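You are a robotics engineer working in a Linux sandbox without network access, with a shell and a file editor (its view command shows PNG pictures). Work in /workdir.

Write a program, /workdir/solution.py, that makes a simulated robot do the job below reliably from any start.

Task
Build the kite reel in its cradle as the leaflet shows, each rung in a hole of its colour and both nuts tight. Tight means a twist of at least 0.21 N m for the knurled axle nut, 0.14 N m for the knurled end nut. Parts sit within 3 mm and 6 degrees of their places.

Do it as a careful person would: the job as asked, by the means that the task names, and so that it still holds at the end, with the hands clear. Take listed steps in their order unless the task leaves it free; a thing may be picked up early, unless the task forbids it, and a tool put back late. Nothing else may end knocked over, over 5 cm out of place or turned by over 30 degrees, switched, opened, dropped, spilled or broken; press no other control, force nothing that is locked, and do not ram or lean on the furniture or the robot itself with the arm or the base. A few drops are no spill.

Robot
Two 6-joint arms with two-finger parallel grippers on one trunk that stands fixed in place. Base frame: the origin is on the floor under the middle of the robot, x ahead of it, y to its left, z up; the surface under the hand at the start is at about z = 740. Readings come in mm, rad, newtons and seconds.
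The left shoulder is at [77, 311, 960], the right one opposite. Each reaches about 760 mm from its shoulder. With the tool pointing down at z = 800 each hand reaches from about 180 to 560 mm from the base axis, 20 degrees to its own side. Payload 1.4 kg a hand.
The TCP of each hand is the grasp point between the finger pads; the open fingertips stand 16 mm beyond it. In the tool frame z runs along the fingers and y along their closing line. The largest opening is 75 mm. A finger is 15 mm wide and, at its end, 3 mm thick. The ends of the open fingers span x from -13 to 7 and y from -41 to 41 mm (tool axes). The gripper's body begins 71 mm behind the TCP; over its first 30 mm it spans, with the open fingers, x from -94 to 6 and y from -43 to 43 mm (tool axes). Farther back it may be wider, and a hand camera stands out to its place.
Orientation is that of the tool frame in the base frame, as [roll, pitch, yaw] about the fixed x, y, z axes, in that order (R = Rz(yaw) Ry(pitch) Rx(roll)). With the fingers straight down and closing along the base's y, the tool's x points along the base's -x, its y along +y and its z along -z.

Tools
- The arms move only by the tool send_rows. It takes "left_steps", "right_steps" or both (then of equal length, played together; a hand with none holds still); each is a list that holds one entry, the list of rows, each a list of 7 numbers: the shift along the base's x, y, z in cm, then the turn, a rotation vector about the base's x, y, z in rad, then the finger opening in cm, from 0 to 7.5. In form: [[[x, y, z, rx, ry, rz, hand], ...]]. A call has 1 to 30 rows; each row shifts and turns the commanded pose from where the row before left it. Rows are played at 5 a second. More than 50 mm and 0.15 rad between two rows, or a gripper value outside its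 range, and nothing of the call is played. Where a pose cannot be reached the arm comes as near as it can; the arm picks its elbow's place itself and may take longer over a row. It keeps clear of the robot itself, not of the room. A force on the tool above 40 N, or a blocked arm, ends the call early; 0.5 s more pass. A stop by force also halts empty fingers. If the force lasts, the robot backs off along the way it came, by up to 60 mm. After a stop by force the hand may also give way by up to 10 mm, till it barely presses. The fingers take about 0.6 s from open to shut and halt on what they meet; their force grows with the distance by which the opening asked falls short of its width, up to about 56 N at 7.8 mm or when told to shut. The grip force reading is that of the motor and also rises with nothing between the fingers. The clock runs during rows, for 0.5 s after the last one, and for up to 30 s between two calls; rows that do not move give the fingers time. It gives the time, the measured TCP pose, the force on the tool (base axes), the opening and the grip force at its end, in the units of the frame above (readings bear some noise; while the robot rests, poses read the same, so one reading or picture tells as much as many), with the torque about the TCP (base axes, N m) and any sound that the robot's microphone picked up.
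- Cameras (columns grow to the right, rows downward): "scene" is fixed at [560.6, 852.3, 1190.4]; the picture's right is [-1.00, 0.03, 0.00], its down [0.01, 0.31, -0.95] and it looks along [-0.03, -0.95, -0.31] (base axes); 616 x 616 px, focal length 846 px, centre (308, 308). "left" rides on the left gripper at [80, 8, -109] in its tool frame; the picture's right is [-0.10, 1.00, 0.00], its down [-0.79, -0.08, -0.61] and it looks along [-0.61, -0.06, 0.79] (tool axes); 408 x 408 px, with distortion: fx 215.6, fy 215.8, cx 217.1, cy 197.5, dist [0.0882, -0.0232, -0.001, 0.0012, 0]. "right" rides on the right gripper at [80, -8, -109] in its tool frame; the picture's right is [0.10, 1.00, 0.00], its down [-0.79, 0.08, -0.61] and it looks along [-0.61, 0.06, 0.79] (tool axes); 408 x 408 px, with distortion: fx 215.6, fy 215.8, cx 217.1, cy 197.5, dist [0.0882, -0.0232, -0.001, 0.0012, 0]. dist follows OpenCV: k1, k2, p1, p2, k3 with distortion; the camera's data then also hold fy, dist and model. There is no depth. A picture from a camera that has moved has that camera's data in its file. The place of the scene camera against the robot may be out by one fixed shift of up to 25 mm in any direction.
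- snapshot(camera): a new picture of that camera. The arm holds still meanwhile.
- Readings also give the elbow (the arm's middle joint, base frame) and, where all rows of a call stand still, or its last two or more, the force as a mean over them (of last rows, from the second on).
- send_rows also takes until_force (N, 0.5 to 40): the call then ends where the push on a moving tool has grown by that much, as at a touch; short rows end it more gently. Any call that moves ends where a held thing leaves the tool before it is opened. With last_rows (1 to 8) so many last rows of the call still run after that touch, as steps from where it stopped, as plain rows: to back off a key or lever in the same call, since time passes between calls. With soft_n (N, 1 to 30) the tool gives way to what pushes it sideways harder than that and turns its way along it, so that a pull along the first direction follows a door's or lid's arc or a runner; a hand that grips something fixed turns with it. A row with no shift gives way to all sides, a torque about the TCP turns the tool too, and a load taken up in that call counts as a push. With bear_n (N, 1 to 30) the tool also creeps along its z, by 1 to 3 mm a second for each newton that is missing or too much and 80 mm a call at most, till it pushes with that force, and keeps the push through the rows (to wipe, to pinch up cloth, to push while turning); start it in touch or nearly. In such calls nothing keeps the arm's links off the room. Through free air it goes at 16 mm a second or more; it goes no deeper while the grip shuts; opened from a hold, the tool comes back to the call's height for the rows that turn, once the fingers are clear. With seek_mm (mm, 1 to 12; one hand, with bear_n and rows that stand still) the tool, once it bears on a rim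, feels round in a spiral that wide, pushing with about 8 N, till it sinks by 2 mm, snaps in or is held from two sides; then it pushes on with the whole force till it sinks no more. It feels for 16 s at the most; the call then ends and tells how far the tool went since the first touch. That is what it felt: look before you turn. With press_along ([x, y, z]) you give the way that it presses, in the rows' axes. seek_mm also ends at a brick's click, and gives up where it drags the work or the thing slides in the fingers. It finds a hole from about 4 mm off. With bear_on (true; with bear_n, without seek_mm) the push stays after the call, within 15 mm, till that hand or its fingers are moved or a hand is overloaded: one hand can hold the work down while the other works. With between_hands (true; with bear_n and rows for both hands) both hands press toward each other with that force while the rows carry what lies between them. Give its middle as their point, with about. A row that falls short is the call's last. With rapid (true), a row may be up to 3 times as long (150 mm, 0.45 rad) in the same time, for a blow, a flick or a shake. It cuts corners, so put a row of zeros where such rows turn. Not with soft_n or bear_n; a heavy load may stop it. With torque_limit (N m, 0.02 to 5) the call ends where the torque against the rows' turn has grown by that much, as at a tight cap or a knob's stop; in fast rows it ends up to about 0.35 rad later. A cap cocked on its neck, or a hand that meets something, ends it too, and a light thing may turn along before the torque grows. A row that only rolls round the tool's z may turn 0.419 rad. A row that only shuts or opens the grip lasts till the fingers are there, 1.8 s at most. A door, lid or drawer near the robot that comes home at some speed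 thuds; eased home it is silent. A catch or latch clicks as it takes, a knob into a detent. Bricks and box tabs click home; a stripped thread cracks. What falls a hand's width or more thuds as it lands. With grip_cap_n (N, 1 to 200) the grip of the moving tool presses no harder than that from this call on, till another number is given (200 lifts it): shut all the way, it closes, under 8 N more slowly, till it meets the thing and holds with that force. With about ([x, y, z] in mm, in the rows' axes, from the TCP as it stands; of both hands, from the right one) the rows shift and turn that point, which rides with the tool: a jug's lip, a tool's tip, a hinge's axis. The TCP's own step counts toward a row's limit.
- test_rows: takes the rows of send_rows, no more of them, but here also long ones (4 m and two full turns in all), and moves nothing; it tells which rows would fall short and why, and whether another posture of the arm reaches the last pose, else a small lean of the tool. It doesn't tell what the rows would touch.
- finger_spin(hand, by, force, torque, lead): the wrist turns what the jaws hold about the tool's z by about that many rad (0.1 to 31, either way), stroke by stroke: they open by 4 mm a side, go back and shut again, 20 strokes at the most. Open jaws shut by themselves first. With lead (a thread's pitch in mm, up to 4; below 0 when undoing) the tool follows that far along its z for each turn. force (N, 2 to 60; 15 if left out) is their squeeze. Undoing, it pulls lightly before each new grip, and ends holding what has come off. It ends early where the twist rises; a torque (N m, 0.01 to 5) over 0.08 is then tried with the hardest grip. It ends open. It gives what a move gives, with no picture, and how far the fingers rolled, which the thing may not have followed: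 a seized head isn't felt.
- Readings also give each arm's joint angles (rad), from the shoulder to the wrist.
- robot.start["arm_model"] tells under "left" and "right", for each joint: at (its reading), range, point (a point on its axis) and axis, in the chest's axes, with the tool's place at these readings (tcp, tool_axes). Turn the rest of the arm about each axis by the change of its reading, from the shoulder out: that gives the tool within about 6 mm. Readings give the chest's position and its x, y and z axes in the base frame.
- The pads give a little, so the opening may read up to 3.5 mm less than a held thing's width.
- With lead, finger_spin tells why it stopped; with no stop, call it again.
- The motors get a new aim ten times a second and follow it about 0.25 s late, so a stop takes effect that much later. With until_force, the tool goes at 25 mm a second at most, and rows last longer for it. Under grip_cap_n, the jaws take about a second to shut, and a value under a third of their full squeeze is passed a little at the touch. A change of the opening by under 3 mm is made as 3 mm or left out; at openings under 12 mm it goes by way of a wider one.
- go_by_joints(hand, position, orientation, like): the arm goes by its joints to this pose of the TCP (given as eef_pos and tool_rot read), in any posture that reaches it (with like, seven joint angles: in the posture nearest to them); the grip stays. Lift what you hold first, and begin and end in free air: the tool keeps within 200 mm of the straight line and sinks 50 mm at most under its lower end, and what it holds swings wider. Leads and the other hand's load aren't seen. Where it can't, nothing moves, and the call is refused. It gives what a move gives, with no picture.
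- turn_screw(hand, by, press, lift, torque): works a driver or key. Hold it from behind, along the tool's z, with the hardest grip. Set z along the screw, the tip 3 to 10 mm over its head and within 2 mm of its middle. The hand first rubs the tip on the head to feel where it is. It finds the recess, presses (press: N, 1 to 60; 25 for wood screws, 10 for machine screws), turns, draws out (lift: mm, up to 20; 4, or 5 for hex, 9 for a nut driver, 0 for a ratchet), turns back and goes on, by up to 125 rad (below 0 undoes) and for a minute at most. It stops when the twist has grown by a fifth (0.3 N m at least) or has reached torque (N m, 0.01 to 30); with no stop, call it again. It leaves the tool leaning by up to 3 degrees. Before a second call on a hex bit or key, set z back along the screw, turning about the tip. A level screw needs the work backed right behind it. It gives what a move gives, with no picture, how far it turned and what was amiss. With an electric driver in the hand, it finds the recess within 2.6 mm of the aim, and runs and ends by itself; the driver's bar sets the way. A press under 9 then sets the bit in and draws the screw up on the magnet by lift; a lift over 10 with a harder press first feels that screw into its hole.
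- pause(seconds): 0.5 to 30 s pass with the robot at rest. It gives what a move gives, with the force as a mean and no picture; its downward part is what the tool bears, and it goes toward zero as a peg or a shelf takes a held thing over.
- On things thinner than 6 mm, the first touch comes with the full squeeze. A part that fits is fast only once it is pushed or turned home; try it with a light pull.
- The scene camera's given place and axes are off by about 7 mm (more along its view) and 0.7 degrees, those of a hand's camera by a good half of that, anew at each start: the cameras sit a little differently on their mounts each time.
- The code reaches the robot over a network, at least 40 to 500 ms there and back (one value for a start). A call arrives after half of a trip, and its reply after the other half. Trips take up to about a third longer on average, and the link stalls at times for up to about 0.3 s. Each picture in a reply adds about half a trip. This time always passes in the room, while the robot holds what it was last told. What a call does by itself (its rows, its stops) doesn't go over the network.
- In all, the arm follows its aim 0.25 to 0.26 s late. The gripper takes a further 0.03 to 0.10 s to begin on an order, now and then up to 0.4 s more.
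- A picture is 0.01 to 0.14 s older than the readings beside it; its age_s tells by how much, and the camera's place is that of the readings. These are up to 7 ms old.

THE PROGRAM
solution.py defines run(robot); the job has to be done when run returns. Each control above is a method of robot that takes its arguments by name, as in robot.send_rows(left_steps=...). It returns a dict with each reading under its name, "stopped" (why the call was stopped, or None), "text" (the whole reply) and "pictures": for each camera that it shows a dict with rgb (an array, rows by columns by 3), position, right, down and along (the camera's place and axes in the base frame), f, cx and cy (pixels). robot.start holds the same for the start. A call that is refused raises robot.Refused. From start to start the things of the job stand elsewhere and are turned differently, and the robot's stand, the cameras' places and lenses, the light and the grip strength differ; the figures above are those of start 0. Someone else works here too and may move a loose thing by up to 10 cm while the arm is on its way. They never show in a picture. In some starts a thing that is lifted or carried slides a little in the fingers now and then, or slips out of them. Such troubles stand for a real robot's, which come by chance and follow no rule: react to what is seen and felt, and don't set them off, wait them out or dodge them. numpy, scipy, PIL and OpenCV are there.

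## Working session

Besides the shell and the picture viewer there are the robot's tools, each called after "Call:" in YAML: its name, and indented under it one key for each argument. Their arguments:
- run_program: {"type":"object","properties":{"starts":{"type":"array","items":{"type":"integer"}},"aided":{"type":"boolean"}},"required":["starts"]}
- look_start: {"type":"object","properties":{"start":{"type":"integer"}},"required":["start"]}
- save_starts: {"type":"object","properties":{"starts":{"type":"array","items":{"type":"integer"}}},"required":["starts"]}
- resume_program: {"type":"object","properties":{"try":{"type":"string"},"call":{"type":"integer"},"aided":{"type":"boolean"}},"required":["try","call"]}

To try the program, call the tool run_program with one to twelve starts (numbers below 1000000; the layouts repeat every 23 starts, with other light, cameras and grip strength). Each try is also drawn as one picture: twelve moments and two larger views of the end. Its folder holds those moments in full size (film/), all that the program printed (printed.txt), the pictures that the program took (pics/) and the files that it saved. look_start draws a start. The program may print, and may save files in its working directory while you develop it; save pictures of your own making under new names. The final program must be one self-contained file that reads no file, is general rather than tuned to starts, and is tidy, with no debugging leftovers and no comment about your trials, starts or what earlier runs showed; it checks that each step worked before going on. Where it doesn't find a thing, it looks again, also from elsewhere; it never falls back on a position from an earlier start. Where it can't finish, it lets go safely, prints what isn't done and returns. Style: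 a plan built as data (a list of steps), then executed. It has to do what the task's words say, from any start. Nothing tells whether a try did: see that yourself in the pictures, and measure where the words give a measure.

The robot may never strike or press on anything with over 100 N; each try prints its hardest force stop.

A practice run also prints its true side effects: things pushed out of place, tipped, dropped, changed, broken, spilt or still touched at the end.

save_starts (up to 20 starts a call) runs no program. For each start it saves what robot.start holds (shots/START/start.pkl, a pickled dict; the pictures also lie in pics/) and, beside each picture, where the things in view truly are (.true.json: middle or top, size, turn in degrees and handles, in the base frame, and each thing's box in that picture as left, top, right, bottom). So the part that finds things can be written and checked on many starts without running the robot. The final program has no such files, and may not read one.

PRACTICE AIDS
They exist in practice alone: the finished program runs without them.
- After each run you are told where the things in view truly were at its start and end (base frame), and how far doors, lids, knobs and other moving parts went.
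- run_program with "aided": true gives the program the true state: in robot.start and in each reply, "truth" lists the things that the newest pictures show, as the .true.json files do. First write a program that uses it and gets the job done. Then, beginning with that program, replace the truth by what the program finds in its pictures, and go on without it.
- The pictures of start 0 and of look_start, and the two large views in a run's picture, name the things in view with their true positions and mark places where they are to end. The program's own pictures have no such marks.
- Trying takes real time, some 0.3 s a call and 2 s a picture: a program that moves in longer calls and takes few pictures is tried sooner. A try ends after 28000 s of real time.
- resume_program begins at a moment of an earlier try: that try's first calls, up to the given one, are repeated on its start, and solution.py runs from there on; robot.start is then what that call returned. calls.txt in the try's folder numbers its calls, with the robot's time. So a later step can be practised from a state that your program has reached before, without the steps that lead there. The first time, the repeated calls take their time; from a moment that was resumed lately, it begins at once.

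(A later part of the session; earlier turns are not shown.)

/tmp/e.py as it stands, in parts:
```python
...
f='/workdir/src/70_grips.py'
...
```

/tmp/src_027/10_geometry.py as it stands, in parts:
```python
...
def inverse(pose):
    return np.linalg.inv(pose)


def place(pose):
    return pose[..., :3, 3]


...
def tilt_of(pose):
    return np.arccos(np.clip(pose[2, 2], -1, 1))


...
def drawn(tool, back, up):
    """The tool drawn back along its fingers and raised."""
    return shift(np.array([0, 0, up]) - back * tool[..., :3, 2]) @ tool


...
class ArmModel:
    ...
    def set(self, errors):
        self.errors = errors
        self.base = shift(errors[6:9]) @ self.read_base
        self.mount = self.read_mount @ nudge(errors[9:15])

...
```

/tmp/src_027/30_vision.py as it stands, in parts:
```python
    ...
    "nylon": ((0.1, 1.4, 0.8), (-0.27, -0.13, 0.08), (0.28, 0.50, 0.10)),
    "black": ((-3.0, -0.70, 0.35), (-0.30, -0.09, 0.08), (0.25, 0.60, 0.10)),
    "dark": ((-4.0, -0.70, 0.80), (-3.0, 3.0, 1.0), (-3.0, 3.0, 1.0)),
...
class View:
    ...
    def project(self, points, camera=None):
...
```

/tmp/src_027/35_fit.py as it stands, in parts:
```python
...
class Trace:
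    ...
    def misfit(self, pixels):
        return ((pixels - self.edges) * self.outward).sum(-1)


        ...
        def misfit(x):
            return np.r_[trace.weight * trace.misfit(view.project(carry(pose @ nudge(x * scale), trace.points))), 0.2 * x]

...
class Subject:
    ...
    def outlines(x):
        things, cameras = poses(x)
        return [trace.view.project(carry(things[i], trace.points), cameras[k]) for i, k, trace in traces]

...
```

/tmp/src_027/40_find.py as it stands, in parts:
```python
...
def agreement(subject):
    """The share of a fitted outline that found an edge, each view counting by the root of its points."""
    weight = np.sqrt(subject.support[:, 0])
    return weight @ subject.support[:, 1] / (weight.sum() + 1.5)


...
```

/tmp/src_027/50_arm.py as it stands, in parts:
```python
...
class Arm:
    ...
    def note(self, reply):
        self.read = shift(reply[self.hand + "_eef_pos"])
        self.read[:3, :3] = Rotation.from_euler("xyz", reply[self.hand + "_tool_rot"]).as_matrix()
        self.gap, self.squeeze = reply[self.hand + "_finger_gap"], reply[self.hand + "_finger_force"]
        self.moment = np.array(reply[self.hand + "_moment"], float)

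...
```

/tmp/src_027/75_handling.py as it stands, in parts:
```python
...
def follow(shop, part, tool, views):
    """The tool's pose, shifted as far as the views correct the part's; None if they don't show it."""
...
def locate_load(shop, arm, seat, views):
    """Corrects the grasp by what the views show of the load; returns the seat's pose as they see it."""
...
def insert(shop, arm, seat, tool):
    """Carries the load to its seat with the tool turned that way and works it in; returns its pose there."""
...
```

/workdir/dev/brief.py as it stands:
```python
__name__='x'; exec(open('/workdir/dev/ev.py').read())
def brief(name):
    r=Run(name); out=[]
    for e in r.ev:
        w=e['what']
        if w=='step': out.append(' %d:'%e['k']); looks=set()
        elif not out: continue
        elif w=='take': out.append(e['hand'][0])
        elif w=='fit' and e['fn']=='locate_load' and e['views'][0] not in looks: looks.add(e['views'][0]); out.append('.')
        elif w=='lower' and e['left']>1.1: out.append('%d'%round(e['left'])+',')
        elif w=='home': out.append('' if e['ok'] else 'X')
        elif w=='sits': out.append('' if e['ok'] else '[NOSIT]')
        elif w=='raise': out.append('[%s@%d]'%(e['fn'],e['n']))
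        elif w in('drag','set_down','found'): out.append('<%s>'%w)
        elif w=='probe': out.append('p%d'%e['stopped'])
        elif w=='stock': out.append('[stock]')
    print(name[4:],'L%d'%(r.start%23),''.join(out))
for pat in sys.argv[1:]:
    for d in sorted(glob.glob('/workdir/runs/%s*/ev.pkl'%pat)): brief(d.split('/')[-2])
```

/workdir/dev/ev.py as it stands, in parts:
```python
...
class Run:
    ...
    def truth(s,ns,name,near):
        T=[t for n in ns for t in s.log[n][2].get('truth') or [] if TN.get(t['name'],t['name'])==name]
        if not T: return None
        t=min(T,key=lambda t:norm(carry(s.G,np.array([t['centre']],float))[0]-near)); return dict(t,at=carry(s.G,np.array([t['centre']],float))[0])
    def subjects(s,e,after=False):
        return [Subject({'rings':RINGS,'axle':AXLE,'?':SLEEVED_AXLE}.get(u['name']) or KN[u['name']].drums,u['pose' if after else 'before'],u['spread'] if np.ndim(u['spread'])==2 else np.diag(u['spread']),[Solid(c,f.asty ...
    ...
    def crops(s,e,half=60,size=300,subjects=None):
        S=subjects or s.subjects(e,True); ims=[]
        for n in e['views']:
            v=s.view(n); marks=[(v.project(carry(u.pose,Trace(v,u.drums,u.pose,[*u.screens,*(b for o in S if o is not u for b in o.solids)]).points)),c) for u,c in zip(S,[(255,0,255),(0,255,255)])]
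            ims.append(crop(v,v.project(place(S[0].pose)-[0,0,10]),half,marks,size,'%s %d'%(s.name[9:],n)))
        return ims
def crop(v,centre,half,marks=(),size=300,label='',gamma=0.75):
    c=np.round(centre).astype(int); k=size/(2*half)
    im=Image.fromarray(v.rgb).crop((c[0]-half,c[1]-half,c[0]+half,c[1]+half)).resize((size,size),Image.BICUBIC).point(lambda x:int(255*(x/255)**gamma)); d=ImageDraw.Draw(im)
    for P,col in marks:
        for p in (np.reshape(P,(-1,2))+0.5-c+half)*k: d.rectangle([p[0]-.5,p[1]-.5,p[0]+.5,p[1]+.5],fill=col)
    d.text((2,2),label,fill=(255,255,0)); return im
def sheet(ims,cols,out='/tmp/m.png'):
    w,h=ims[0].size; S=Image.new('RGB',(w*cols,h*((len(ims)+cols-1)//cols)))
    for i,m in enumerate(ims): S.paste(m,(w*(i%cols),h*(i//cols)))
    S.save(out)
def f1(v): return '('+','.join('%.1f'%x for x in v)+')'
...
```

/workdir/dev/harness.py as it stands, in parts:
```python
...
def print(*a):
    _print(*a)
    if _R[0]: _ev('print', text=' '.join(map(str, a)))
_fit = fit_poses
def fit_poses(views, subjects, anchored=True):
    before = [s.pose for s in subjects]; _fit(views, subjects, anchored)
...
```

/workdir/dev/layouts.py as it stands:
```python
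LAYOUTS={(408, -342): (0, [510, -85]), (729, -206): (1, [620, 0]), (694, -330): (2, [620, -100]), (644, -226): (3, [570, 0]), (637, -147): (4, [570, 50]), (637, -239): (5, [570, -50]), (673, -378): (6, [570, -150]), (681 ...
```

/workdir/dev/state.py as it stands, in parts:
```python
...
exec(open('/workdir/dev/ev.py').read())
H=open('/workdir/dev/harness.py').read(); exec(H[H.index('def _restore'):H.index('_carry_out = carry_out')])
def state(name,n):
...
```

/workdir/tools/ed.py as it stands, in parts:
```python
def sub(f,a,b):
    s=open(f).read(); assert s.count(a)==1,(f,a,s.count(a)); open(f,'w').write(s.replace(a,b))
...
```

```bash
cd /workdir; ls runs | tr '\n' ' '; python dev/brief.py 021 024 027 2>&1 | cut -c1-330
```

```text
003_start7 004_start7 005_start30 005_start7 006_start7 007_start0 007_start11 007_start14 007_start17 007_start20 007_start33 007_start6 008_start7 009_start7 010_start7 011_start7 012_start7 013_start7 014_start7 015_start7 016_start7 017_start7 018_start7 019_start7 020_start23 020_start24 020_start25 020_start26 020_start27 020_start28 020_start29 020_start31 020_start32 020_start34 020_start36 020_start37 021_start31 021_start35 022_start31 023_start31 024_start39 024_start41 024_start44 024_start46 024_start47 024_start49 024_start51 024_start53 024_start56 024_start58 024_start59 024_start61 025_start49 026_start59 027_start71 027_start73 027_start75 027_start78 027_start79 027_start80 027_start83 027_start87 027_start88 027_start89 027_start90 027_start91 start31 L8  0:l85, 1:r7, 2:l5,6,4,5, 3:r 4:l5, 5:r5, 6:r4, 7:l 8:l5, 9:r131,15,3,3,3,8,10,10,128, 10:r107,10, 11:r96, 12:[tighten@955]
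start35 L12  0:l85, 1:l 2:r5,5, 3:l4,5,6, 4:r4, 5:l 6:r 7:l 8:l 9:r 10:r 11:r2,[NOSIT]
start39 L16  0:l. 1:r.5,. 2:r.5,. 3:l... 4:l.. 5:l.. 6:l.4,. 7:l.. 8:l.5,. 9:r.36,31,16,8,3, 10:r. 11:r. 12: 13:l..84,3, 14:r. 15:r..12,11,11,X..13,12,13,X.12,13,13,X..13,12,12,X..13,13,13,X..13,14,13,X.12,13,13,X[put@668][set_down@669][set_down@669]
start41 L18  0:l..181,188,193,X...99,86,50,18,2, 1:r.. 2:r.. 3:l.10,. 4:r.. 5:r.. 6:r.. 7:r..4,. 8:r.. 9:r[watch@381][put@381][set_down@381][set_down@381]
start44 L21  0:r.86,51,2, 1:r.5,. 2:l.. 3:r.. 4:r.. 5:r.. 6:r.. 7:[take@286][stock]r.. 8:r.4,. 9:r[watch@383][put@383][set_down@383][set_down@383]
start46 L0  0:l.80, 1:r.. 2:l.3,. 3:r.4,. 4:r.4,. 5:r.. 6:r.. 7:l.. 8:l.. 9:r. 10:[take@384][stock][take@443][stock][stock][take@557][stock]
start49 L3  0:l. 1:l..5,. 2:r.[put@150][set_down@151][set_down@151]
start51 L5  0:l.85,18,2, 1:r.. 2:l.. 3:r.4,. 4:r.. 5:r.. 6:r.4,. 7:l.3,. 8:r... 9:r. 10:r.9, 11:r.3,1, 12: 13:l.88,87, 14:l.. 15:r.. 16:r.. 17:
start53 L7  0:l.84, 1:l..[put@120][set_down@121][set_down@121]
start58 L12  0:r.176,85, 1:l..5,. 2:r.. 3:l.. 4:r.4,. 5:l.. 6:r.. 7:l... 8:l.. 9:r..35, 10:r.. 11:r.. 12: 13:l.86,87,86,X.86, 14:l.81,2, 15:r..12, 16:r... 17:
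start59 L13  0:l.. 1:r.. 2:r.5,. 3:l... 4:r.4,. 5:l.4,. 6:r.5,. 7:l.4,. 8:l.4,. 9:r..35,8,3, 10:r. 11:r.2, 12: 13:l. 14:l.. 15:r.. 16:[take@609][stock]r..4,4,4,.X.4,. 17:
start61 L15  0:r.. 1:r.. 2:r.5,. 3:l.. 4:r.. 5:l.. 6:r.. 7:l.. 8:l.. 9:r.... 10:l.52,19,8,3, 11:r.3, 12: 13:l. 14:l.2, 15:r.. 16:r... 17:
start71 L2  -1:<drag><found>[take@93][bring_near@93][stock]<drag><found>l<set_down><found>r<set_down><found> 0:l. 1:r..4,. 2:l.. 3:r.5,. 4:r.. 5:r.. 6:r.4,. 7:l.. 8:r... 9:r..35, 10:r. 11:r..5, 12:p0 13:r..87,86,86,X.39,2, 14:r.85,2, 15:r. 16:r.. 17:p0
start73 L4  -1:<drag>[find_again@83][bring_near@83][stock][drag@111][bring_near@111][stock]<drag><found> 0:l.. 1:l... 2:l... 3:r.5,. 4:l..4,. 5:r.. 6:r.5,. 7:l.. 8:l.. 9:r..3, 10:l.9,8, 11:<drag><found>[stock]<drag><found>r...[NOSIT][NOSIT][stock][stock][stock]
start75 L6  -1:r<set_down><found> 0:r. 1:r... 2:r.. 3:l..6,. 4:r.. 5:r..6,. 6:r.. 7:r.5,.[put@340]
start78 L9  -1:l<set_down><found> 0:r.. 1:r..4,. 2:r..4,. 3:l.. 4:r.4,. 5:l.4,. 6:r.. 7:l.. 8:r.. 9:r.36,7,1, 10:r. 11:r. 12:p0 13:l. 14:l.81, 15:r.. 16:r.. 17:p0
start79 L10  -1: 0:l.. 1:l.. 2:r.. 3:l.4,. 4:r.. 5:l.. 6:l.4,. 7:[take@283][stock][stock][stock][stock]
start80 L11  -1:<drag><found> 0:l.50,18,4, 1:l.4,. 2:l.. 3:l.. 4:l.5,.[put@232]
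start83 L14  -1: 0:l.85,51,1, 1:l.4,. 2:r.4,. 3:l.4,. 4:r.. 5:l.4,. 6:l.. 7:l.5,. 8:r.5,. 9:r. 10:r..8,4,4,X4,4,4,X7,4,3, 11:[take@438][stock]r. 12:p0 13:l. 14:r. 15:r. 16:r..X.. 17:p0
start87 L18  -1: 0:l.86,81,31,17, 1:r.. 2:r.5,. 3:l.3,. 4:r... 5:r..4,. 6:r.5,. 7:l.. 8:r.. 9:r. 10:r.104,9, 11:r. 12:p0 13:l... 14:l.84,2, 15:r.. 16:[take@624][stock]r[put@660]<set_down>[stock]r.. 17:p0
start88 L19  -1: 0:l. 1:l.. 2:l... 3:r.4,. 4:l.4,. 5:l.4,. 6:r.. 7:l.5,. 8:l.5,. 9:r.36,7, 10:r.104,38,11,11,9,X8, 11:r. 12:p0 13:l...6, 14:l..20,5, 15:r.11,[NOSIT] 16:l.. 17:p0
start89 L20  -1:<drag><found> 0:l.1, 1:r.4,. 2:r.6,. 3:l.. 4:r.4,. 5:l.. 6:l.6,. 7:l.. 8:l.. 9:r. 10:l. 11:r. 12:p0 13:[take@529][stock]<drag><found>l. 14:l.83,52,39, 15:r.. 16:r.. 17:p0
start90 L21  -1: 0:r. 1:r.5,. 2:l.. 3:r.5,. 4:r... 5:r..5,. 6:r.. 7:l.. 8:r.5,. 9:r.. 10:r. 11:r. 12:p0 13:r.2, 14:l.. 15:r..10,8, 16:r... 17:p0
start91 L22  -1: 0:l.86,81, 1:r.. 2:l.4,. 3:r.. 4:l... 5:r.5,. 6:r.5,. 7:l.. 8:l.5,. 9:r. 10:l. 11:r. 12:p0 13:l.. 14:l.1, 15:l.9,7,7,X.[insert@600]...6,5,4,.[NOSIT][NOSIT][stock][stock][stock][stock]
```

```bash
cd /workdir; python dev/ev.py 027_start91 15 15; python dev/ev.py 027_start88 15 15;python dev/ev.py 027_start90 15 15; python - <<'E'
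__name__='x'; exec(open('/workdir/dev/state.py').read())
r=Run('027_start91'); ims=[]; seen=set()
for e in r.ev:
    if e['what']=='fit' and e['n']>r.ck[15][0] and e['fn'] in('locate_load','sits') and e['views'][0] not in seen:
        seen.add(e['views'][0]); ims+=r.crops(e,half=40,size=250)
print(len(ims)); sheet(ims[:24],6)
E
```

```text
15@571 nylon washer: R0.65(-2.2,-0.2,0.9) R0.55(-2.7,1.6,4.2) R0.55(-2.7,3.7,5.0) |l gap21.0| L0.28/0.65 m2.1 t1/0 e(-2.8,1.4,5.4) L0.35/0.66 m3.9 t3/0 e(-1.0,0.3,-0.6) L0.29/0.65 m1.6 t1/0 e(-3.2,1.6,10.3) L0.34/0.64 m1.7 t4/0 e(-5.9,2.9,-6.9) L0.26/0.65 m3.1 t0/0 e(-1.7,0.8,4.8) L0.31/0.65 m1.6 t13/0 e(-2.8,1.2,5.3) L0.22/0.65 m2.8 t19/0 e(-2.6,1.3,4.1) L0.29/0.65 m3.1 t10/0 e(-1.5,0.7,-1.0) L0.24/0.66 m4.0 t13/0 e(-1.3,0.6,-1.1) v8.6 v7.4 v7.1 W7.1 nothome L0.17/0.60 m0.2 t2/30 e(-3.3,1.0,5.7) L0.14/0.61 m0.4 t1/30 e(-2.9,0.9,-3.4) L0.29/0.61 m1.0 t4/30 e(-2.4,0.6,9.6) L0.27/0.59 m1.2 t2/30 e(-4.1,1.7,-7.0) L0.10/0.60 m2.3 t0/30 e(-1.0,-0.1,2.5) L0.18/0.60 m0.3 t18/30 e(-2.9,0.8,4.2) L0.19/0.61 m1.0 t12/30 e(-4.4,1.5,4.6) L0.31/0.60 m5.9 t14/30 e(-8.0,3.3,-4.8) L0.25/0.60 m0.9 t18/30 e(-2.9,1.0,-2.9) !!insert@600:Trouble('the nylon washer has swung in the fingers') L0.21/0.67 m3.8 t3/15 e(-3.1,5.8,-6.7) L0.16/0.67 m3.4 t3/15 e(-3.3,6.0,-9.9) L0.09/0.67 m2.4 t5/15 e(-3.8,7.2,0.3) L0.03/0.69 m4.6 t1/15 e(-2.7,5.1,-15.7) L0.23/0.67 m5.7 t2/15 e(-2.0,4.1,-6.8) L0.13/0.68 m0.6 t14/15 e(-4.9,8.7,-8.0) L0.19/0.67 m4.2 t11/15 e(-3.2,5.8,-7.7) L0.21/0.68 m5.0 t14/15 e(-2.0,4.5,-10.7) L0.15/0.68 m3.2 t17/15 e(-3.5,6.8,-10.6) L0.20/0.65 m0.8 t4/17 e(-2.8,6.1,-7.8) L0.11/0.65 m0.6 t2/17 e(-2.9,6.2,-11.0) L0.07/0.65 m0.7 t0/17 e(-3.2,6.9,-1.6) L0.08/0.66 m0.7 t1/17 e(-2.8,6.0,-18.7) L0.22/0.64 m2.3 t3/17 e(-1.8,4.5,-8.0) L0.17/0.66 m0.7 t12/17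 e(-2.6,5.8,-9.6) L0.14/0.65 m2.5 t10/17 e(-4.4,8.8,-7.6) L0.26/0.65 m2.6 t16/17 e(-1.4,4.2,-11.9) L0.18/0.66 m1.4 t21/17 e(-2.7,5.8,-11.2) L0.20/0.66 m1.2 t2/20 e(-2.4,5.4,-6.8) L0.19/0.67 m1.0 t4/20 e(-2.3,5.1,-7.9) L0.22/0.67 m1.3 t3/20 e(-2.4,5.6,0.7) L0.09/0.68 m1.6 t1/20 e(-2.5,5.8,-16.4) L0.24/0.66 m1.5 t1/20 e(-1.4,3.5,-7.2) L0.17/0.66 m3.9 t13/20 e(-3.7,7.5,-8.3) L0.09/0.66 m4.4 t15/20 e(-4.3,8.7,-5.2) L0.19/0.67 m1.3 t16/20 e(-2.0,5.0,-10.4) L0.18/0.67 m1.1 t16/20 e(-2.4,5.5,-9.9) v5.9 v5.1 v3.8 W3.8 L0.28/0.58 m3.1 t3/40 e(-2.0,8.1,-10.3) L0.23/0.62 m2.7 t2/40 e(-2.2,8.4,-10.0) L0.23/0.60 m2.7 t2/40 e(-2.0,8.3,-2.1) L0.09/0.60 m5.7 t2/40 e(-0.4,5.7,-18.3) L0.30/0.58 m4.7 t2/40 e(-1.0,6.5,-10.4) L0.26/0.62 m4.0 t11/40 e(-1.1,6.7,-10.0) L0.34/0.60 m1.8 t16/40 e(-3.9,11.7,-10.7) L0.26/0.62 m4.4 t7/40 e(-1.1,6.5,-10.4) L0.24/0.60 m3.4 t16/40 e(-1.7,8.1,-12.2) HOME S0.14(-0.8,9.5,-6.6) dz1.4 t1 NOTSIT S0.31(1.0,10.9,-7.8) dz0.2 t1 NOTSIT STOCK@722['nylon washer'] STOCK@803['nylon washer'] STOCK@883['nylon washer'] STOCK@927[]
15@592 nylon washer: R0.60(-2.2,-0.3,1.4) R0.63(-3.4,-0.9,0.7) |r gap21.3| L0.60/0.66 m3.0 t0/1 e(-1.6,-0.2,-0.2) v10.8 v-0.3 W-0.3 HOME S0.00(0.0,0.0,0.0) dz0.0 t0 NOTSIT S0.49(0.3,0.7,-2.6) dz-2.6 t1
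15@564 nylon washer: R0.61(-2.9,1.5,0.3) R0.69(-4.3,0.8,0.1) R0.63(-4.6,0.2,0.0) |r gap21.2| L0.43/0.71 m3.2 t1/1 e(-1.9,-0.9,-0.2) L0.28/0.71 m1.3 t3/1 e(-4.0,-1.9,-6.0) L0.32/0.71 m1.7 t2/1 e(-3.5,-1.7,5.4) L0.30/0.71 m1.5 t1/1 e(-4.4,-1.7,-11.2) L0.44/0.70 m4.5 t1/1 e(-0.5,-0.3,-0.3) L0.39/0.71 m2.6 t13/1 e(-2.1,-1.1,-0.5) L0.15/0.71 m1.1 t14/1 e(-4.9,-2.2,1.9) L0.27/0.71 m9.4 t20/1 e(-12.3,-5.6,-5.2) L0.25/0.71 m2.8 t17/1 e(-2.9,-1.4,-4.7) L0.48/0.66 m1.5 t1/1 e(-0.9,-0.9,0.1) L0.32/0.70 m2.5 t2/1 e(-2.0,-1.5,-5.8) L0.41/0.66 m2.5 t1/1 e(-1.8,-1.3,5.2) L0.29/0.68 m9.4 t7/1 e(-8.1,-3.5,-10.0) L0.50/0.66 m1.2 t1/1 e(-0.6,-0.8,0.1) L0.36/0.66 m4.1 t12/1 e(-2.9,-1.8,-0.0) L0.19/0.67 m3.2 t9/1 e(-2.7,-1.8,-1.2) L0.30/0.69 m3.3 t18/1 e(-2.1,-1.6,-5.8) L0.20/0.69 m1.2 t17/1 e(-1.3,-1.2,-5.6) v10.3 v8.0 v0.9 W0.9 HOME S0.72(2.0,0.5,-0.7) dz-0.7 t1
16
```

View /tmp/m.png

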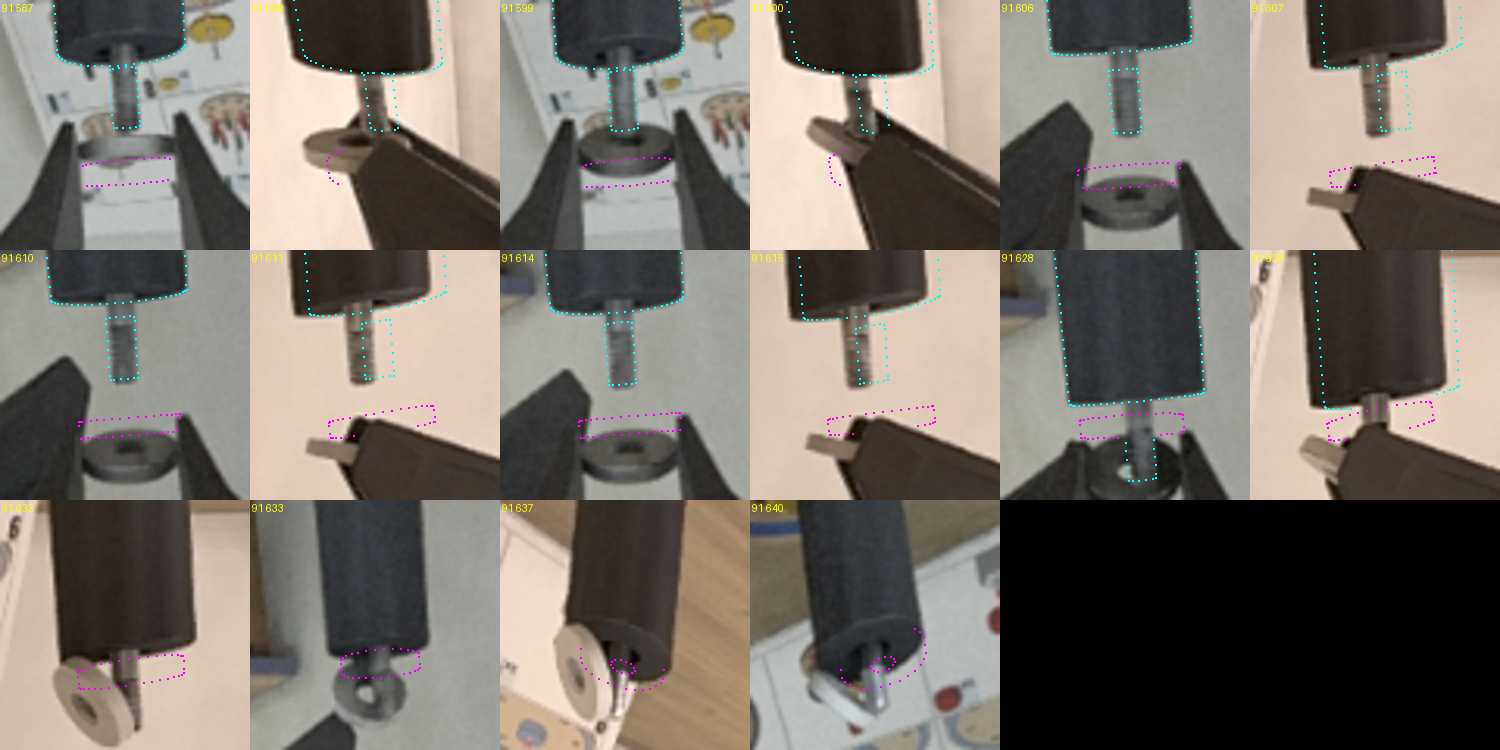

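```bash
cd /workdir; cat > /tmp/a.py <<'E'
__name__='x'; exec(open('/workdir/dev/state.py').read())
what=sys.argv[1]; fn=sys.argv[2]
ims=[]
for d in sorted(glob.glob('/workdir/runs/02[4-7]*/ev.pkl')):
    r=Run(d.split('/')[-2]); seen=set(); c=0
    for e in r.ev:
        if e['what']=='fit' and e['fn']==fn and e['subjects'][0]['name']==what and e['views'][0] not in seen and c<(1 if fn=='locate_load' else 2):
            seen.add(e['views'][0]); c+=1; ims+=r.crops(e,half=36,size=200)[:2 if fn=='locate_load' else 1]
            u=e['subjects'][0]; t=r.truth(e['views'],what,place(u['pose']))
            print(r.name,e['n'],'%.2f'%u['score'],u['support'][:,1].round(2)*100,t and place(u['pose'])-t['at'])
print(len(ims)); sheet(ims[:48],8)
E
python /tmp/a.py 'nylon washer' locate_load
```

```text
024_start39 569 0.66 [76. 81.] [-1.5 -1.   0.1]
024_start51 587 0.58 [70. 67.] [-0.9 -0.7 -0.3]
024_start58 597 0.47 [61.  0.] [-1.1 -3.5  3.6]
024_start59 590 0.63 [90. 46.] [-0.3 -2.7  0.4]
024_start61 595 0.81 [93. 96.] [ 1.5 -0.8  0.3]
026_start59 700 0.75 [90. 79.] [-0.1 -2.5 -0.5]
027_start71 734 0.55 [76. 44.] [-0.8 -0.2  4.1]
027_start78 623 0.46 [63. 42.] [-0.5 -2.8 -0.4]
027_start83 634 0.42 [69. 21.] [-0.9 -1.2  0.8]
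027_start87 606 0.46 [74. 30.] [-1.4 -2.3 -0.8]
027_start88 606 0.60 [94. 39.] [-1.6 -0.2 -0.2]
027_start89 655 0.51 [68. 48.] [-2.6 -1.6  0.2]
027_start90 581 0.43 [70. 26.] [-1.9 -0.9 -0.2]
027_start91 588 0.28 [36. 27.] [-2.8  1.4  5.4]
28
```

View /tmp/m.png

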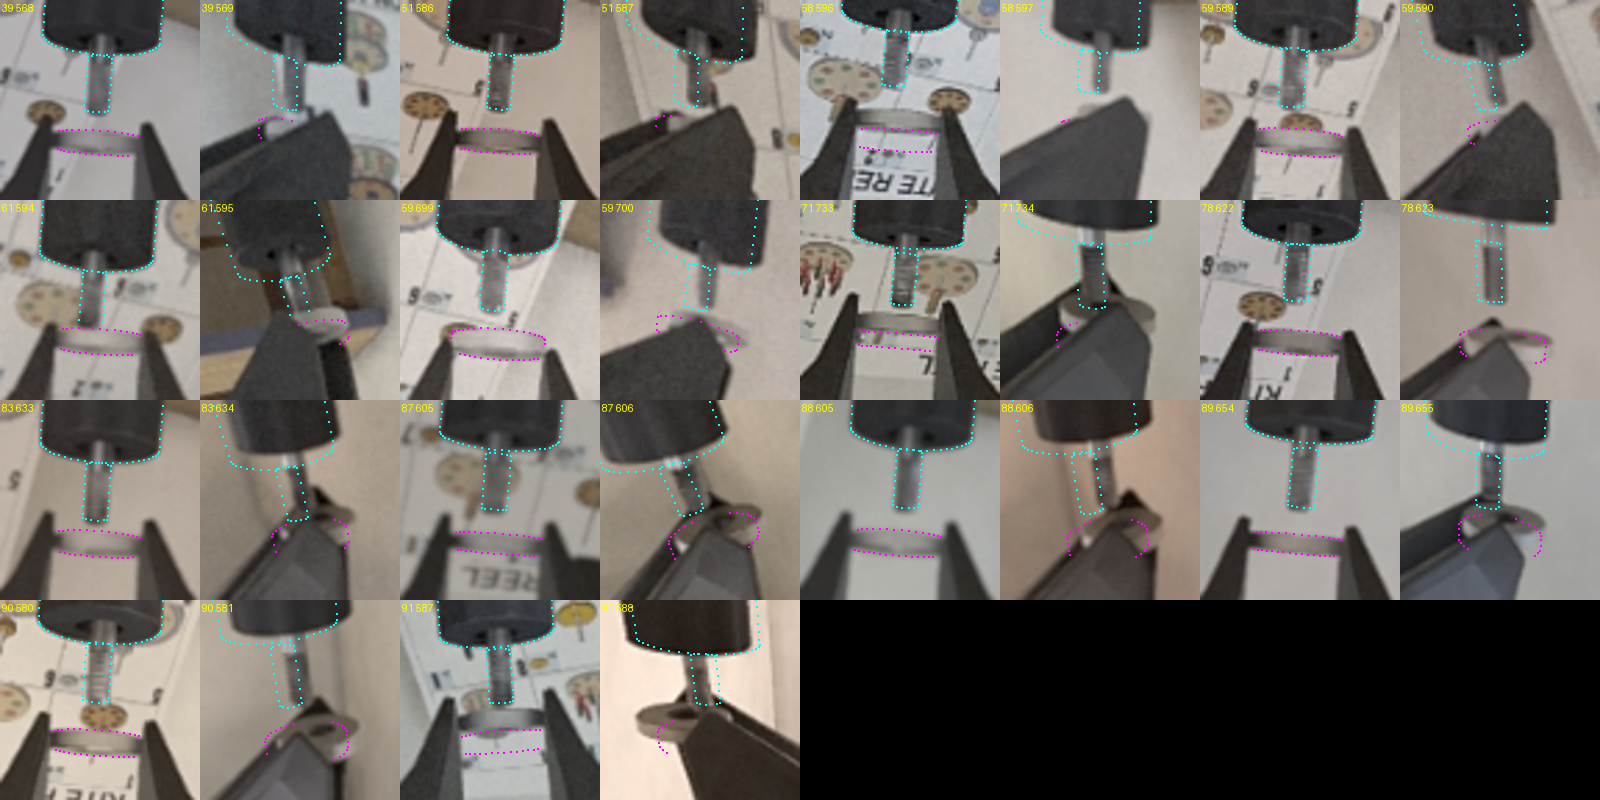

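```bash
cd /workdir; python /tmp/a.py 'nylon washer' recheck
```

```text
024_start39 559 0.61 [74.] [-2.8 -0.3  0.2]
024_start39 562 0.74 [90. 74.] [-3.9 -1.6 -0.1]
024_start51 576 0.60 [73.] [-1.6 -0.3  0.6]
024_start51 579 0.68 [77. 73.] [-2.7 -0.5  0.5]
024_start58 586 0.60 [73.] [-2.3 -1.2 -0.3]
024_start58 589 0.66 [73. 73.] [-3.4 -1.5 -0.9]
024_start59 579 0.72 [88.] [-2.6 -0.8 -0.5]
024_start59 582 0.78 [86. 87.] [-2.9 -0.8 -1.4]
024_start61 583 0.60 [73.] [-1.1 -0.9  0.6]
024_start61 587 0.68 [76. 73.] [-2.  -1.3 -0.8]
026_start59 530 0.72 [87.] [-4.8 -1.1  0.3]
026_start59 533 0.76 [80. 89.] [-5.4 -1.3 -0.6]
027_start71 724 0.80 [100.] [-1.8  0.8  0.5]
027_start71 727 0.62 [ 41. 100.] [-3.4  1.5  3.6]
027_start78 612 0.64 [78.] [-4.  -1.3 -0.9]
027_start78 615 0.64 [62. 79.] [-3.9 -2.3 -1.8]
027_start83 624 0.61 [73.] [-3.7 -1.   1. ]
027_start83 627 0.70 [81. 74.] [-5.2 -1.7  0.7]
027_start87 595 0.60 [72.] [-3.7 -0.2  0.9]
027_start87 598 0.58 [53. 74.] [-4.1  0.2 -1.1]
027_start88 595 0.60 [73.] [-2.2 -0.3  1.4]
027_start88 598 0.63 [64. 74.] [-3.4 -0.9  0.7]
027_start89 642 0.62 [75.] [-3.7 -0.6 -0.2]
027_start89 645 0.56 [48. 75.] [-2.4 -3.2 -1.7]
027_start90 567 0.61 [74.] [-2.9  1.5  0.3]
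027_start90 570 0.69 [77. 75.] [-4.3  0.8  0.1]
027_start91 575 0.65 [79.] [-2.2 -0.2  0.9]
027_start91 578 0.55 [40. 80.] [-2.7  1.6  4.2]
28
```

View /tmp/m.png

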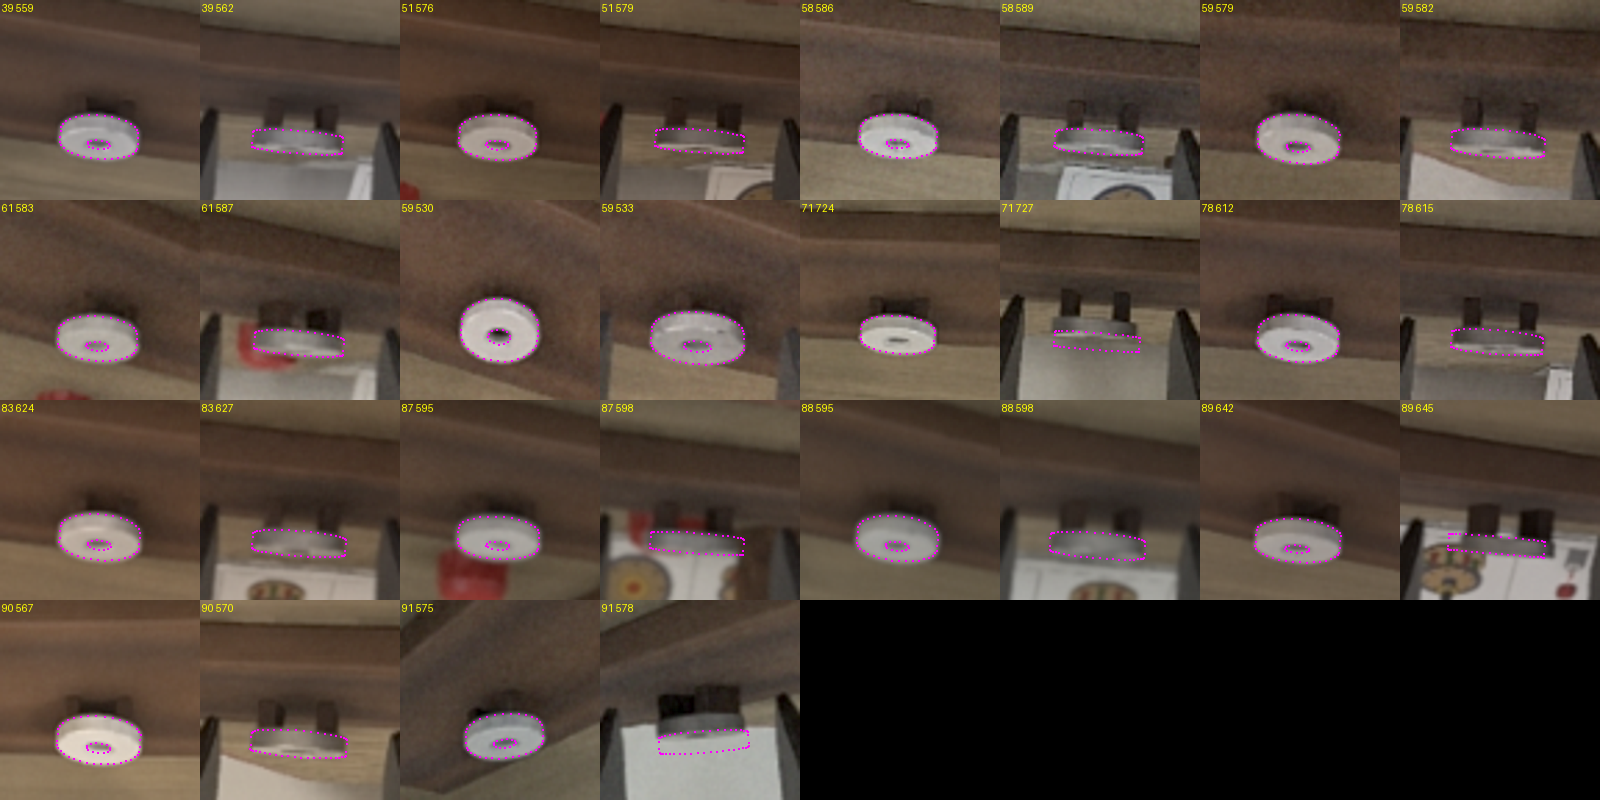

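```bash
cd /workdir; cat > dev/thin.py <<'E'
# replays pick and hold fits of thin parts with the present source
__name__='x'; exec(open('/workdir/dev/state.py').read())
what=sys.argv[1]; ims=[]
if len(sys.argv)>2: exec(sys.argv[2])
for d in sorted(glob.glob('/workdir/runs/02[4-7]*/ev.pkl')):
    r=Run(d.split('/')[-2])
    for tk in [e for e in r.ev if e['what']=='take' and e['name']==what]:
        R=[e for e in r.ev if e['what']=='fit' and e['fn']=='recheck' and tk['n0']<e['n']<=tk['n']]
        nxt=min([e['n'] for e in r.ev if e['what'] in('put','set_down','raise') and e['n']>tk['n']]+[1e9])
        Ls=[]; seen=set()
        for e in r.ev:
            if e['what']=='fit' and e['fn']=='locate_load' and tk['n']<e['n']<=(nxt if r.start!=91 else 640) and e['views'][0] not in seen: seen.add(e['views'][0]); Ls.append(e)
        if not Ls: continue
        _,shop,step=state(r.name,tk['n']); arm=[a for a in shop.arms if a.hand==tk['hand']][0]; part=arm.load; arm.load=None
        for a in shop.arms: a.model=r.model[a.hand]
        part.pose=R[0]['subjects'][0]['before']; out=r.name[9:]+' '; V={}
        def view(n): 
            if n not in V: V[n]=r.view(n)
            return V[n]
        for e in R:
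            follow(shop,part,np.eye(4),[view(n) for n in e['views']]); t=r.truth(e['views'],what,place(part.pose)); out+=' R'+(f1(place(part.pose)-t['at']) if t else '')
        tool=tk['pose']@inverse(tk['grasp']); arm.load=part; arm.grasp=inverse(tool)@part.pose; arm.grasp[1,3]=0
        seat=step.seat(shop.disc); _f=fit_poses
        for j,e in enumerate(Ls[:5]):
            views=[view(n) for n in e['views']]; m=e['views'][0]
            while 'left_eef_pos' not in r.log[m][2]: m-=1
            arm.note(r.log[m][2]); arm.slack=views[0].slack; F=[]
            def fit_poses(v,s,**k): _f(v,s,**k); F.append(s)
            try: locate_load(shop,arm,seat,views)
            except Trouble: out+=' NOSHOW'
            fit_poses=_f
            held=arm.tool@arm.grasp; S=min(F,key=lambda s:norm(s[0].pose-held)); t=r.truth(e['views'],what,place(held))
            out+=' | %.2f(%.2f) n%d t%.0f/%s '%(agreement(S[0]),e['subjects'][0]['score'],len(F),np.degrees(tilt_of(held)),t and t['tilt'])+(f1(place(held)-t['at']) if t else '')
            if j==0 or r.start==91: ims+=r.crops(e,half=36,size=200,subjects=S)
        print(out)
sheet(ims[:48],8)
E
python - <<'E'
import sys; sys.path.insert(0,'tools')
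from ed import *
sub('src/30_vision.py','''    "black":''','''    "grey": ((-1.0, 1.4, 0.6), (-0.27, -0.10, 0.10), (0.22, 0.50, 0.14)),
    "black":''')
E
cat tools/ed.py; python dev/thin.py 'nylon washer'; python dev/thin.py 'nylon washer' 'NYLON.drums[0].paint="grey"'
```

```text
def sub(f,a,b):
    s=open(f).read(); assert s.count(a)==1,(f,a,s.count(a)); open(f,'w').write(s.replace(a,b))
def cut(f,a,b,new):
    s=open(f).read(); i=s.index(a); j=s.index(b,i) if b else len(s); open(f,'w').write(s[:i]+new+s[j:])
39  R(-2.8,-0.3,0.2) R(-3.9,-1.6,-0.1) | 0.67(0.66) n1 t1/1 (-1.4,-1.1,0.0) | 0.69(0.70) n1 t1/1 (-1.2,-2.2,0.3) | 0.60(0.31) n1 t1/2 (1.2,-2.8,-0.6) | 0.63(0.52) n9 t9/6 (4.5,2.2,-0.2) | 0.64(0.53) n1 t9/6 (5.1,1.4,-0.3)
51  R(-1.6,-0.3,0.6) R(-2.7,-0.5,0.5) | 0.58(0.58) n1 t1/1 (-0.9,-0.6,-0.3) | 0.55(0.54) n1 t1/1 (-0.5,-0.3,-0.0)
58  R(-2.3,-1.2,-0.3) R(-3.4,-1.5,-0.9) | 0.54(0.47) n1 t1/1 (0.0,-2.7,-1.1) | 0.65(0.64) n9 t4/6 (-0.0,-2.4,3.4)
59  R(-2.6,-0.8,-0.5) R(-2.9,-0.8,-1.4) | 0.61(0.63) n1 t0/1 (-0.1,-2.9,0.4) | 0.61(0.68) n1 t7/1 (0.7,-1.7,-1.2)
61  R(-1.1,-0.9,0.6) R(-2.0,-1.3,-0.8) | 0.81(0.81) n1 t1/2 (1.6,-1.1,0.3) | 0.70(0.74) n1 t0/2 (0.9,-2.7,-0.0)
59  R(-4.6,0.4,-0.4) R(-4.9,0.1,-1.7) | 0.75(0.75) n1 t1/1 (-0.1,-2.5,-0.5) | 0.73(0.72) n1 t4/8 (0.0,-3.2,-0.9) | 0.63(0.64) n1 t2/5 (-0.1,-2.4,-0.3) | 0.72(0.47) n9 t18/16 (-0.4,-0.4,0.0) | 0.67(0.47) n1 t15/13 (0.4,-2.0,-0.1)
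71  R(-1.8,0.8,0.5) R(-3.4,1.5,3.6) | 0.46(0.55) n9 t3/0 (-1.0,-0.3,3.6)
78  R(-4.0,-1.3,-0.9) R(-3.9,-2.3,-1.8) | 0.46(0.46) n9 t0/1 (-0.4,-3.1,-0.4) | 0.50(0.49) n9 t0/1 (0.4,-3.0,0.1)
83  R(-3.7,-1.0,1.0) R(-5.2,-1.7,0.7) | 0.42(0.42) n9 t1/1 (-0.8,-1.3,0.8)
87  R(-3.7,-0.2,0.9) R(-4.1,0.2,-1.1) | 0.45(0.46) n9 t0/1 (-1.4,-2.2,-0.8) | 0.49(0.50) n9 t0/1 (-0.8,-2.1,-0.2)
88  R(-2.2,-0.3,1.4) R(-3.4,-0.9,0.7) | 0.58(0.60) n1 t0/1 (-1.6,-0.1,-0.2)
89  R(-3.7,-0.6,-0.2) R(-2.4,-3.2,-1.7) R(-2.0,-3.6,-1.3) | 0.52(0.51) n9 t1/1 (-2.6,-1.5,0.2) | 0.54(0.54) n1 t1/1 (-2.7,-1.5,0.1)
90  R(-2.9,1.5,0.3) R(-4.3,0.8,0.1) R(-4.6,0.2,0.0) | 0.43(0.43) n9 t1/1 (-1.8,-0.8,-0.2) | 0.49(0.48) n9 t1/1 (-1.0,-0.9,0.1)
91  R(-2.2,-0.2,0.9) R(-2.7,1.6,4.2) R(-2.7,3.7,5.0) | 0.24(0.28) n9 t1/0 (-4.3,2.1,4.9) | 0.33(0.17) n9 t2/30 (-9.3,4.0,-5.8) NOSHOW | 0.16(0.21) n9 t13/15 (-4.0,7.8,-8.6) NOSHOW | 0.15(0.20) n9 t11/17 (-3.8,8.2,-9.3) NOSHOW | 0.14(0.20) n9 t8/20 (-3.4,7.5,-7.8)
39  R(-2.8,-0.3,0.2) R(-4.0,-1.6,-0.1) | 0.78(0.66) n1 t1/1 (-1.4,-1.1,0.1) | 0.79(0.70) n1 t1/1 (-1.3,-2.2,0.4) | 0.79(0.31) n1 t1/2 (0.0,-3.5,-0.5) | 0.67(0.52) n1 t8/6 (0.3,-0.7,-0.5) | 0.67(0.53) n1 t8/6 (-0.8,-2.8,-0.8)
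51  R(-1.6,-0.3,0.6) R(-3.1,-0.4,0.5) | 0.70(0.58) n1 t0/1 (-3.2,-1.6,-0.0) | 0.69(0.54) n1 t1/1 (-1.1,-0.6,0.0)
58  R(-2.3,-1.2,-0.3) R(-3.6,-1.1,-1.0) | 0.69(0.47) n1 t1/1 (0.2,-2.6,-1.1) | 0.67(0.64) n9 t4/6 (0.1,-2.4,3.5)
59  R(-2.6,-0.8,-0.5) R(-2.9,-0.7,-1.4) | 0.60(0.63) n1 t0/1 (-1.8,-3.9,0.6) | 0.56(0.68) n1 t0/1 (-2.1,-3.2,0.4)
61  R(-1.1,-0.9,0.6) R(-2.2,-1.6,-0.8) | 0.77(0.81) n1 t1/2 (1.7,-1.1,0.3) | 0.62(0.74) n1 t1/2 (-2.0,-4.7,0.5)
59  R(-4.6,0.4,-0.4) R(-4.9,0.1,-1.7) | 0.78(0.75) n1 t1/1 (-0.2,-2.6,-0.5) | 0.76(0.72) n1 t4/8 (0.0,-3.2,-0.9) | 0.66(0.64) n1 t2/5 (-0.2,-2.5,-0.3) | 0.78(0.47) n9 t18/16 (-0.3,-0.3,0.0) | 0.75(0.47) n1 t15/13 (0.5,-2.0,-0.1)
71  R(-1.8,0.8,0.5) R(-2.3,0.7,0.1) | 0.79(0.55) n1 t1/0 (-0.8,-0.2,-0.2)
78  R(-4.0,-1.3,-0.9) R(-4.9,-2.0,-1.8) | 0.76(0.46) n1 t1/1 (-0.3,-3.0,-0.5) | 0.73(0.49) n1 t0/1 (0.6,-2.9,0.1)
83  R(-3.7,-1.0,1.0) R(-5.2,-1.8,0.7) | 0.53(0.42) n1 t1/1 (-3.9,-2.9,1.2)
87  R(-3.7,-0.2,0.9) R(-3.7,-1.0,-1.1) | 0.54(0.46) n1 t0/1 (-4.9,-3.3,-0.6) | 0.65(0.50) n1 t0/1 (-0.9,-2.3,-0.2)
88  R(-2.2,-0.3,1.3) R(-2.8,-0.7,0.5) | 0.55(0.60) n1 t0/1 (-3.8,-1.2,0.1)
89  R(-3.7,-0.6,-0.2) R(-2.6,-0.6,-1.6) R(-1.9,-1.4,-1.2) | 0.83(0.51) n1 t1/1 (-2.5,-1.4,0.1) | 0.83(0.54) n1 t1/1 (-2.6,-1.6,0.0)
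90  R(-2.9,1.5,0.3) R(-4.2,0.7,0.1) R(-4.4,0.1,-0.0) | 0.72(0.43) n9 t1/1 (-1.6,-0.7,-0.2) | 0.53(0.48) n1 t2/1 (-6.4,-3.3,0.8)
91  R(-2.2,-0.2,0.9) R(-1.8,0.0,0.2) R(-1.8,0.2,1.3) | 0.74(0.28) n1 t1/0 (-1.0,0.5,0.2) | 0.64(0.17) n9 t17/30 (-2.2,0.4,-1.4) | 0.66(0.21) n1 t3/15 (-1.9,3.9,-2.4) | 0.69(0.20) n1 t4/17 (-1.6,4.3,-3.2) | 0.72(0.20) n1 t8/20 (-1.1,3.3,-2.4)
```

```bash
cd /workdir; python - <<'E'
import sys; sys.path.insert(0,'tools')
from ed import *
# draw overlays with the fitted camera offsets
sub('dev/harness.py',"_fit = fit_poses\n","_fit = fit_poses\n")
s=open('dev/ev.py').read()
s=s.replace("""def crop(v,centre""","""_SRC=open('/workdir/src/35_fit.py').read(); exec(_SRC[_SRC.index('def fit_poses'):]+"\\n    for (i,k,trace),pixels in zip(traces,outlines(x)): vars(subjects[i]).setdefault('drawn',{})[k]=(pixels,trace.weight/(1+(trace.misfit(pixels)/0.9)**4))\\n")
def drawn_crops(views,S,half=36,size=200,label=''):
    ims=[]
    for k,v in enumerate(views):
        marks=[]
        for u,c in zip(S,[(255,0,255),(0,255,255)]):
            if k in u.__dict__.get('drawn',{}): P,w=u.drawn[k]; marks+=[(P[w>0.4],c),(P[w<=0.4],(255,255,0))]
        ims.append(crop(v,v.project(place(S[0].pose)-[0,0,6]),half,marks,size,label+' %d'%v.n))
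    return ims
def crop(v,centre""")
open('dev/ev.py','w').write(s)
sub('dev/thin.py',"ims+=r.crops(e,half=36,size=200,subjects=S)","ims+=drawn_crops(views,S,28,200,str(r.start))")
E
python dev/thin.py 'nylon washer' 'NYLON.drums[0].paint="grey"' >/dev/null
```

```text
(no output)
```

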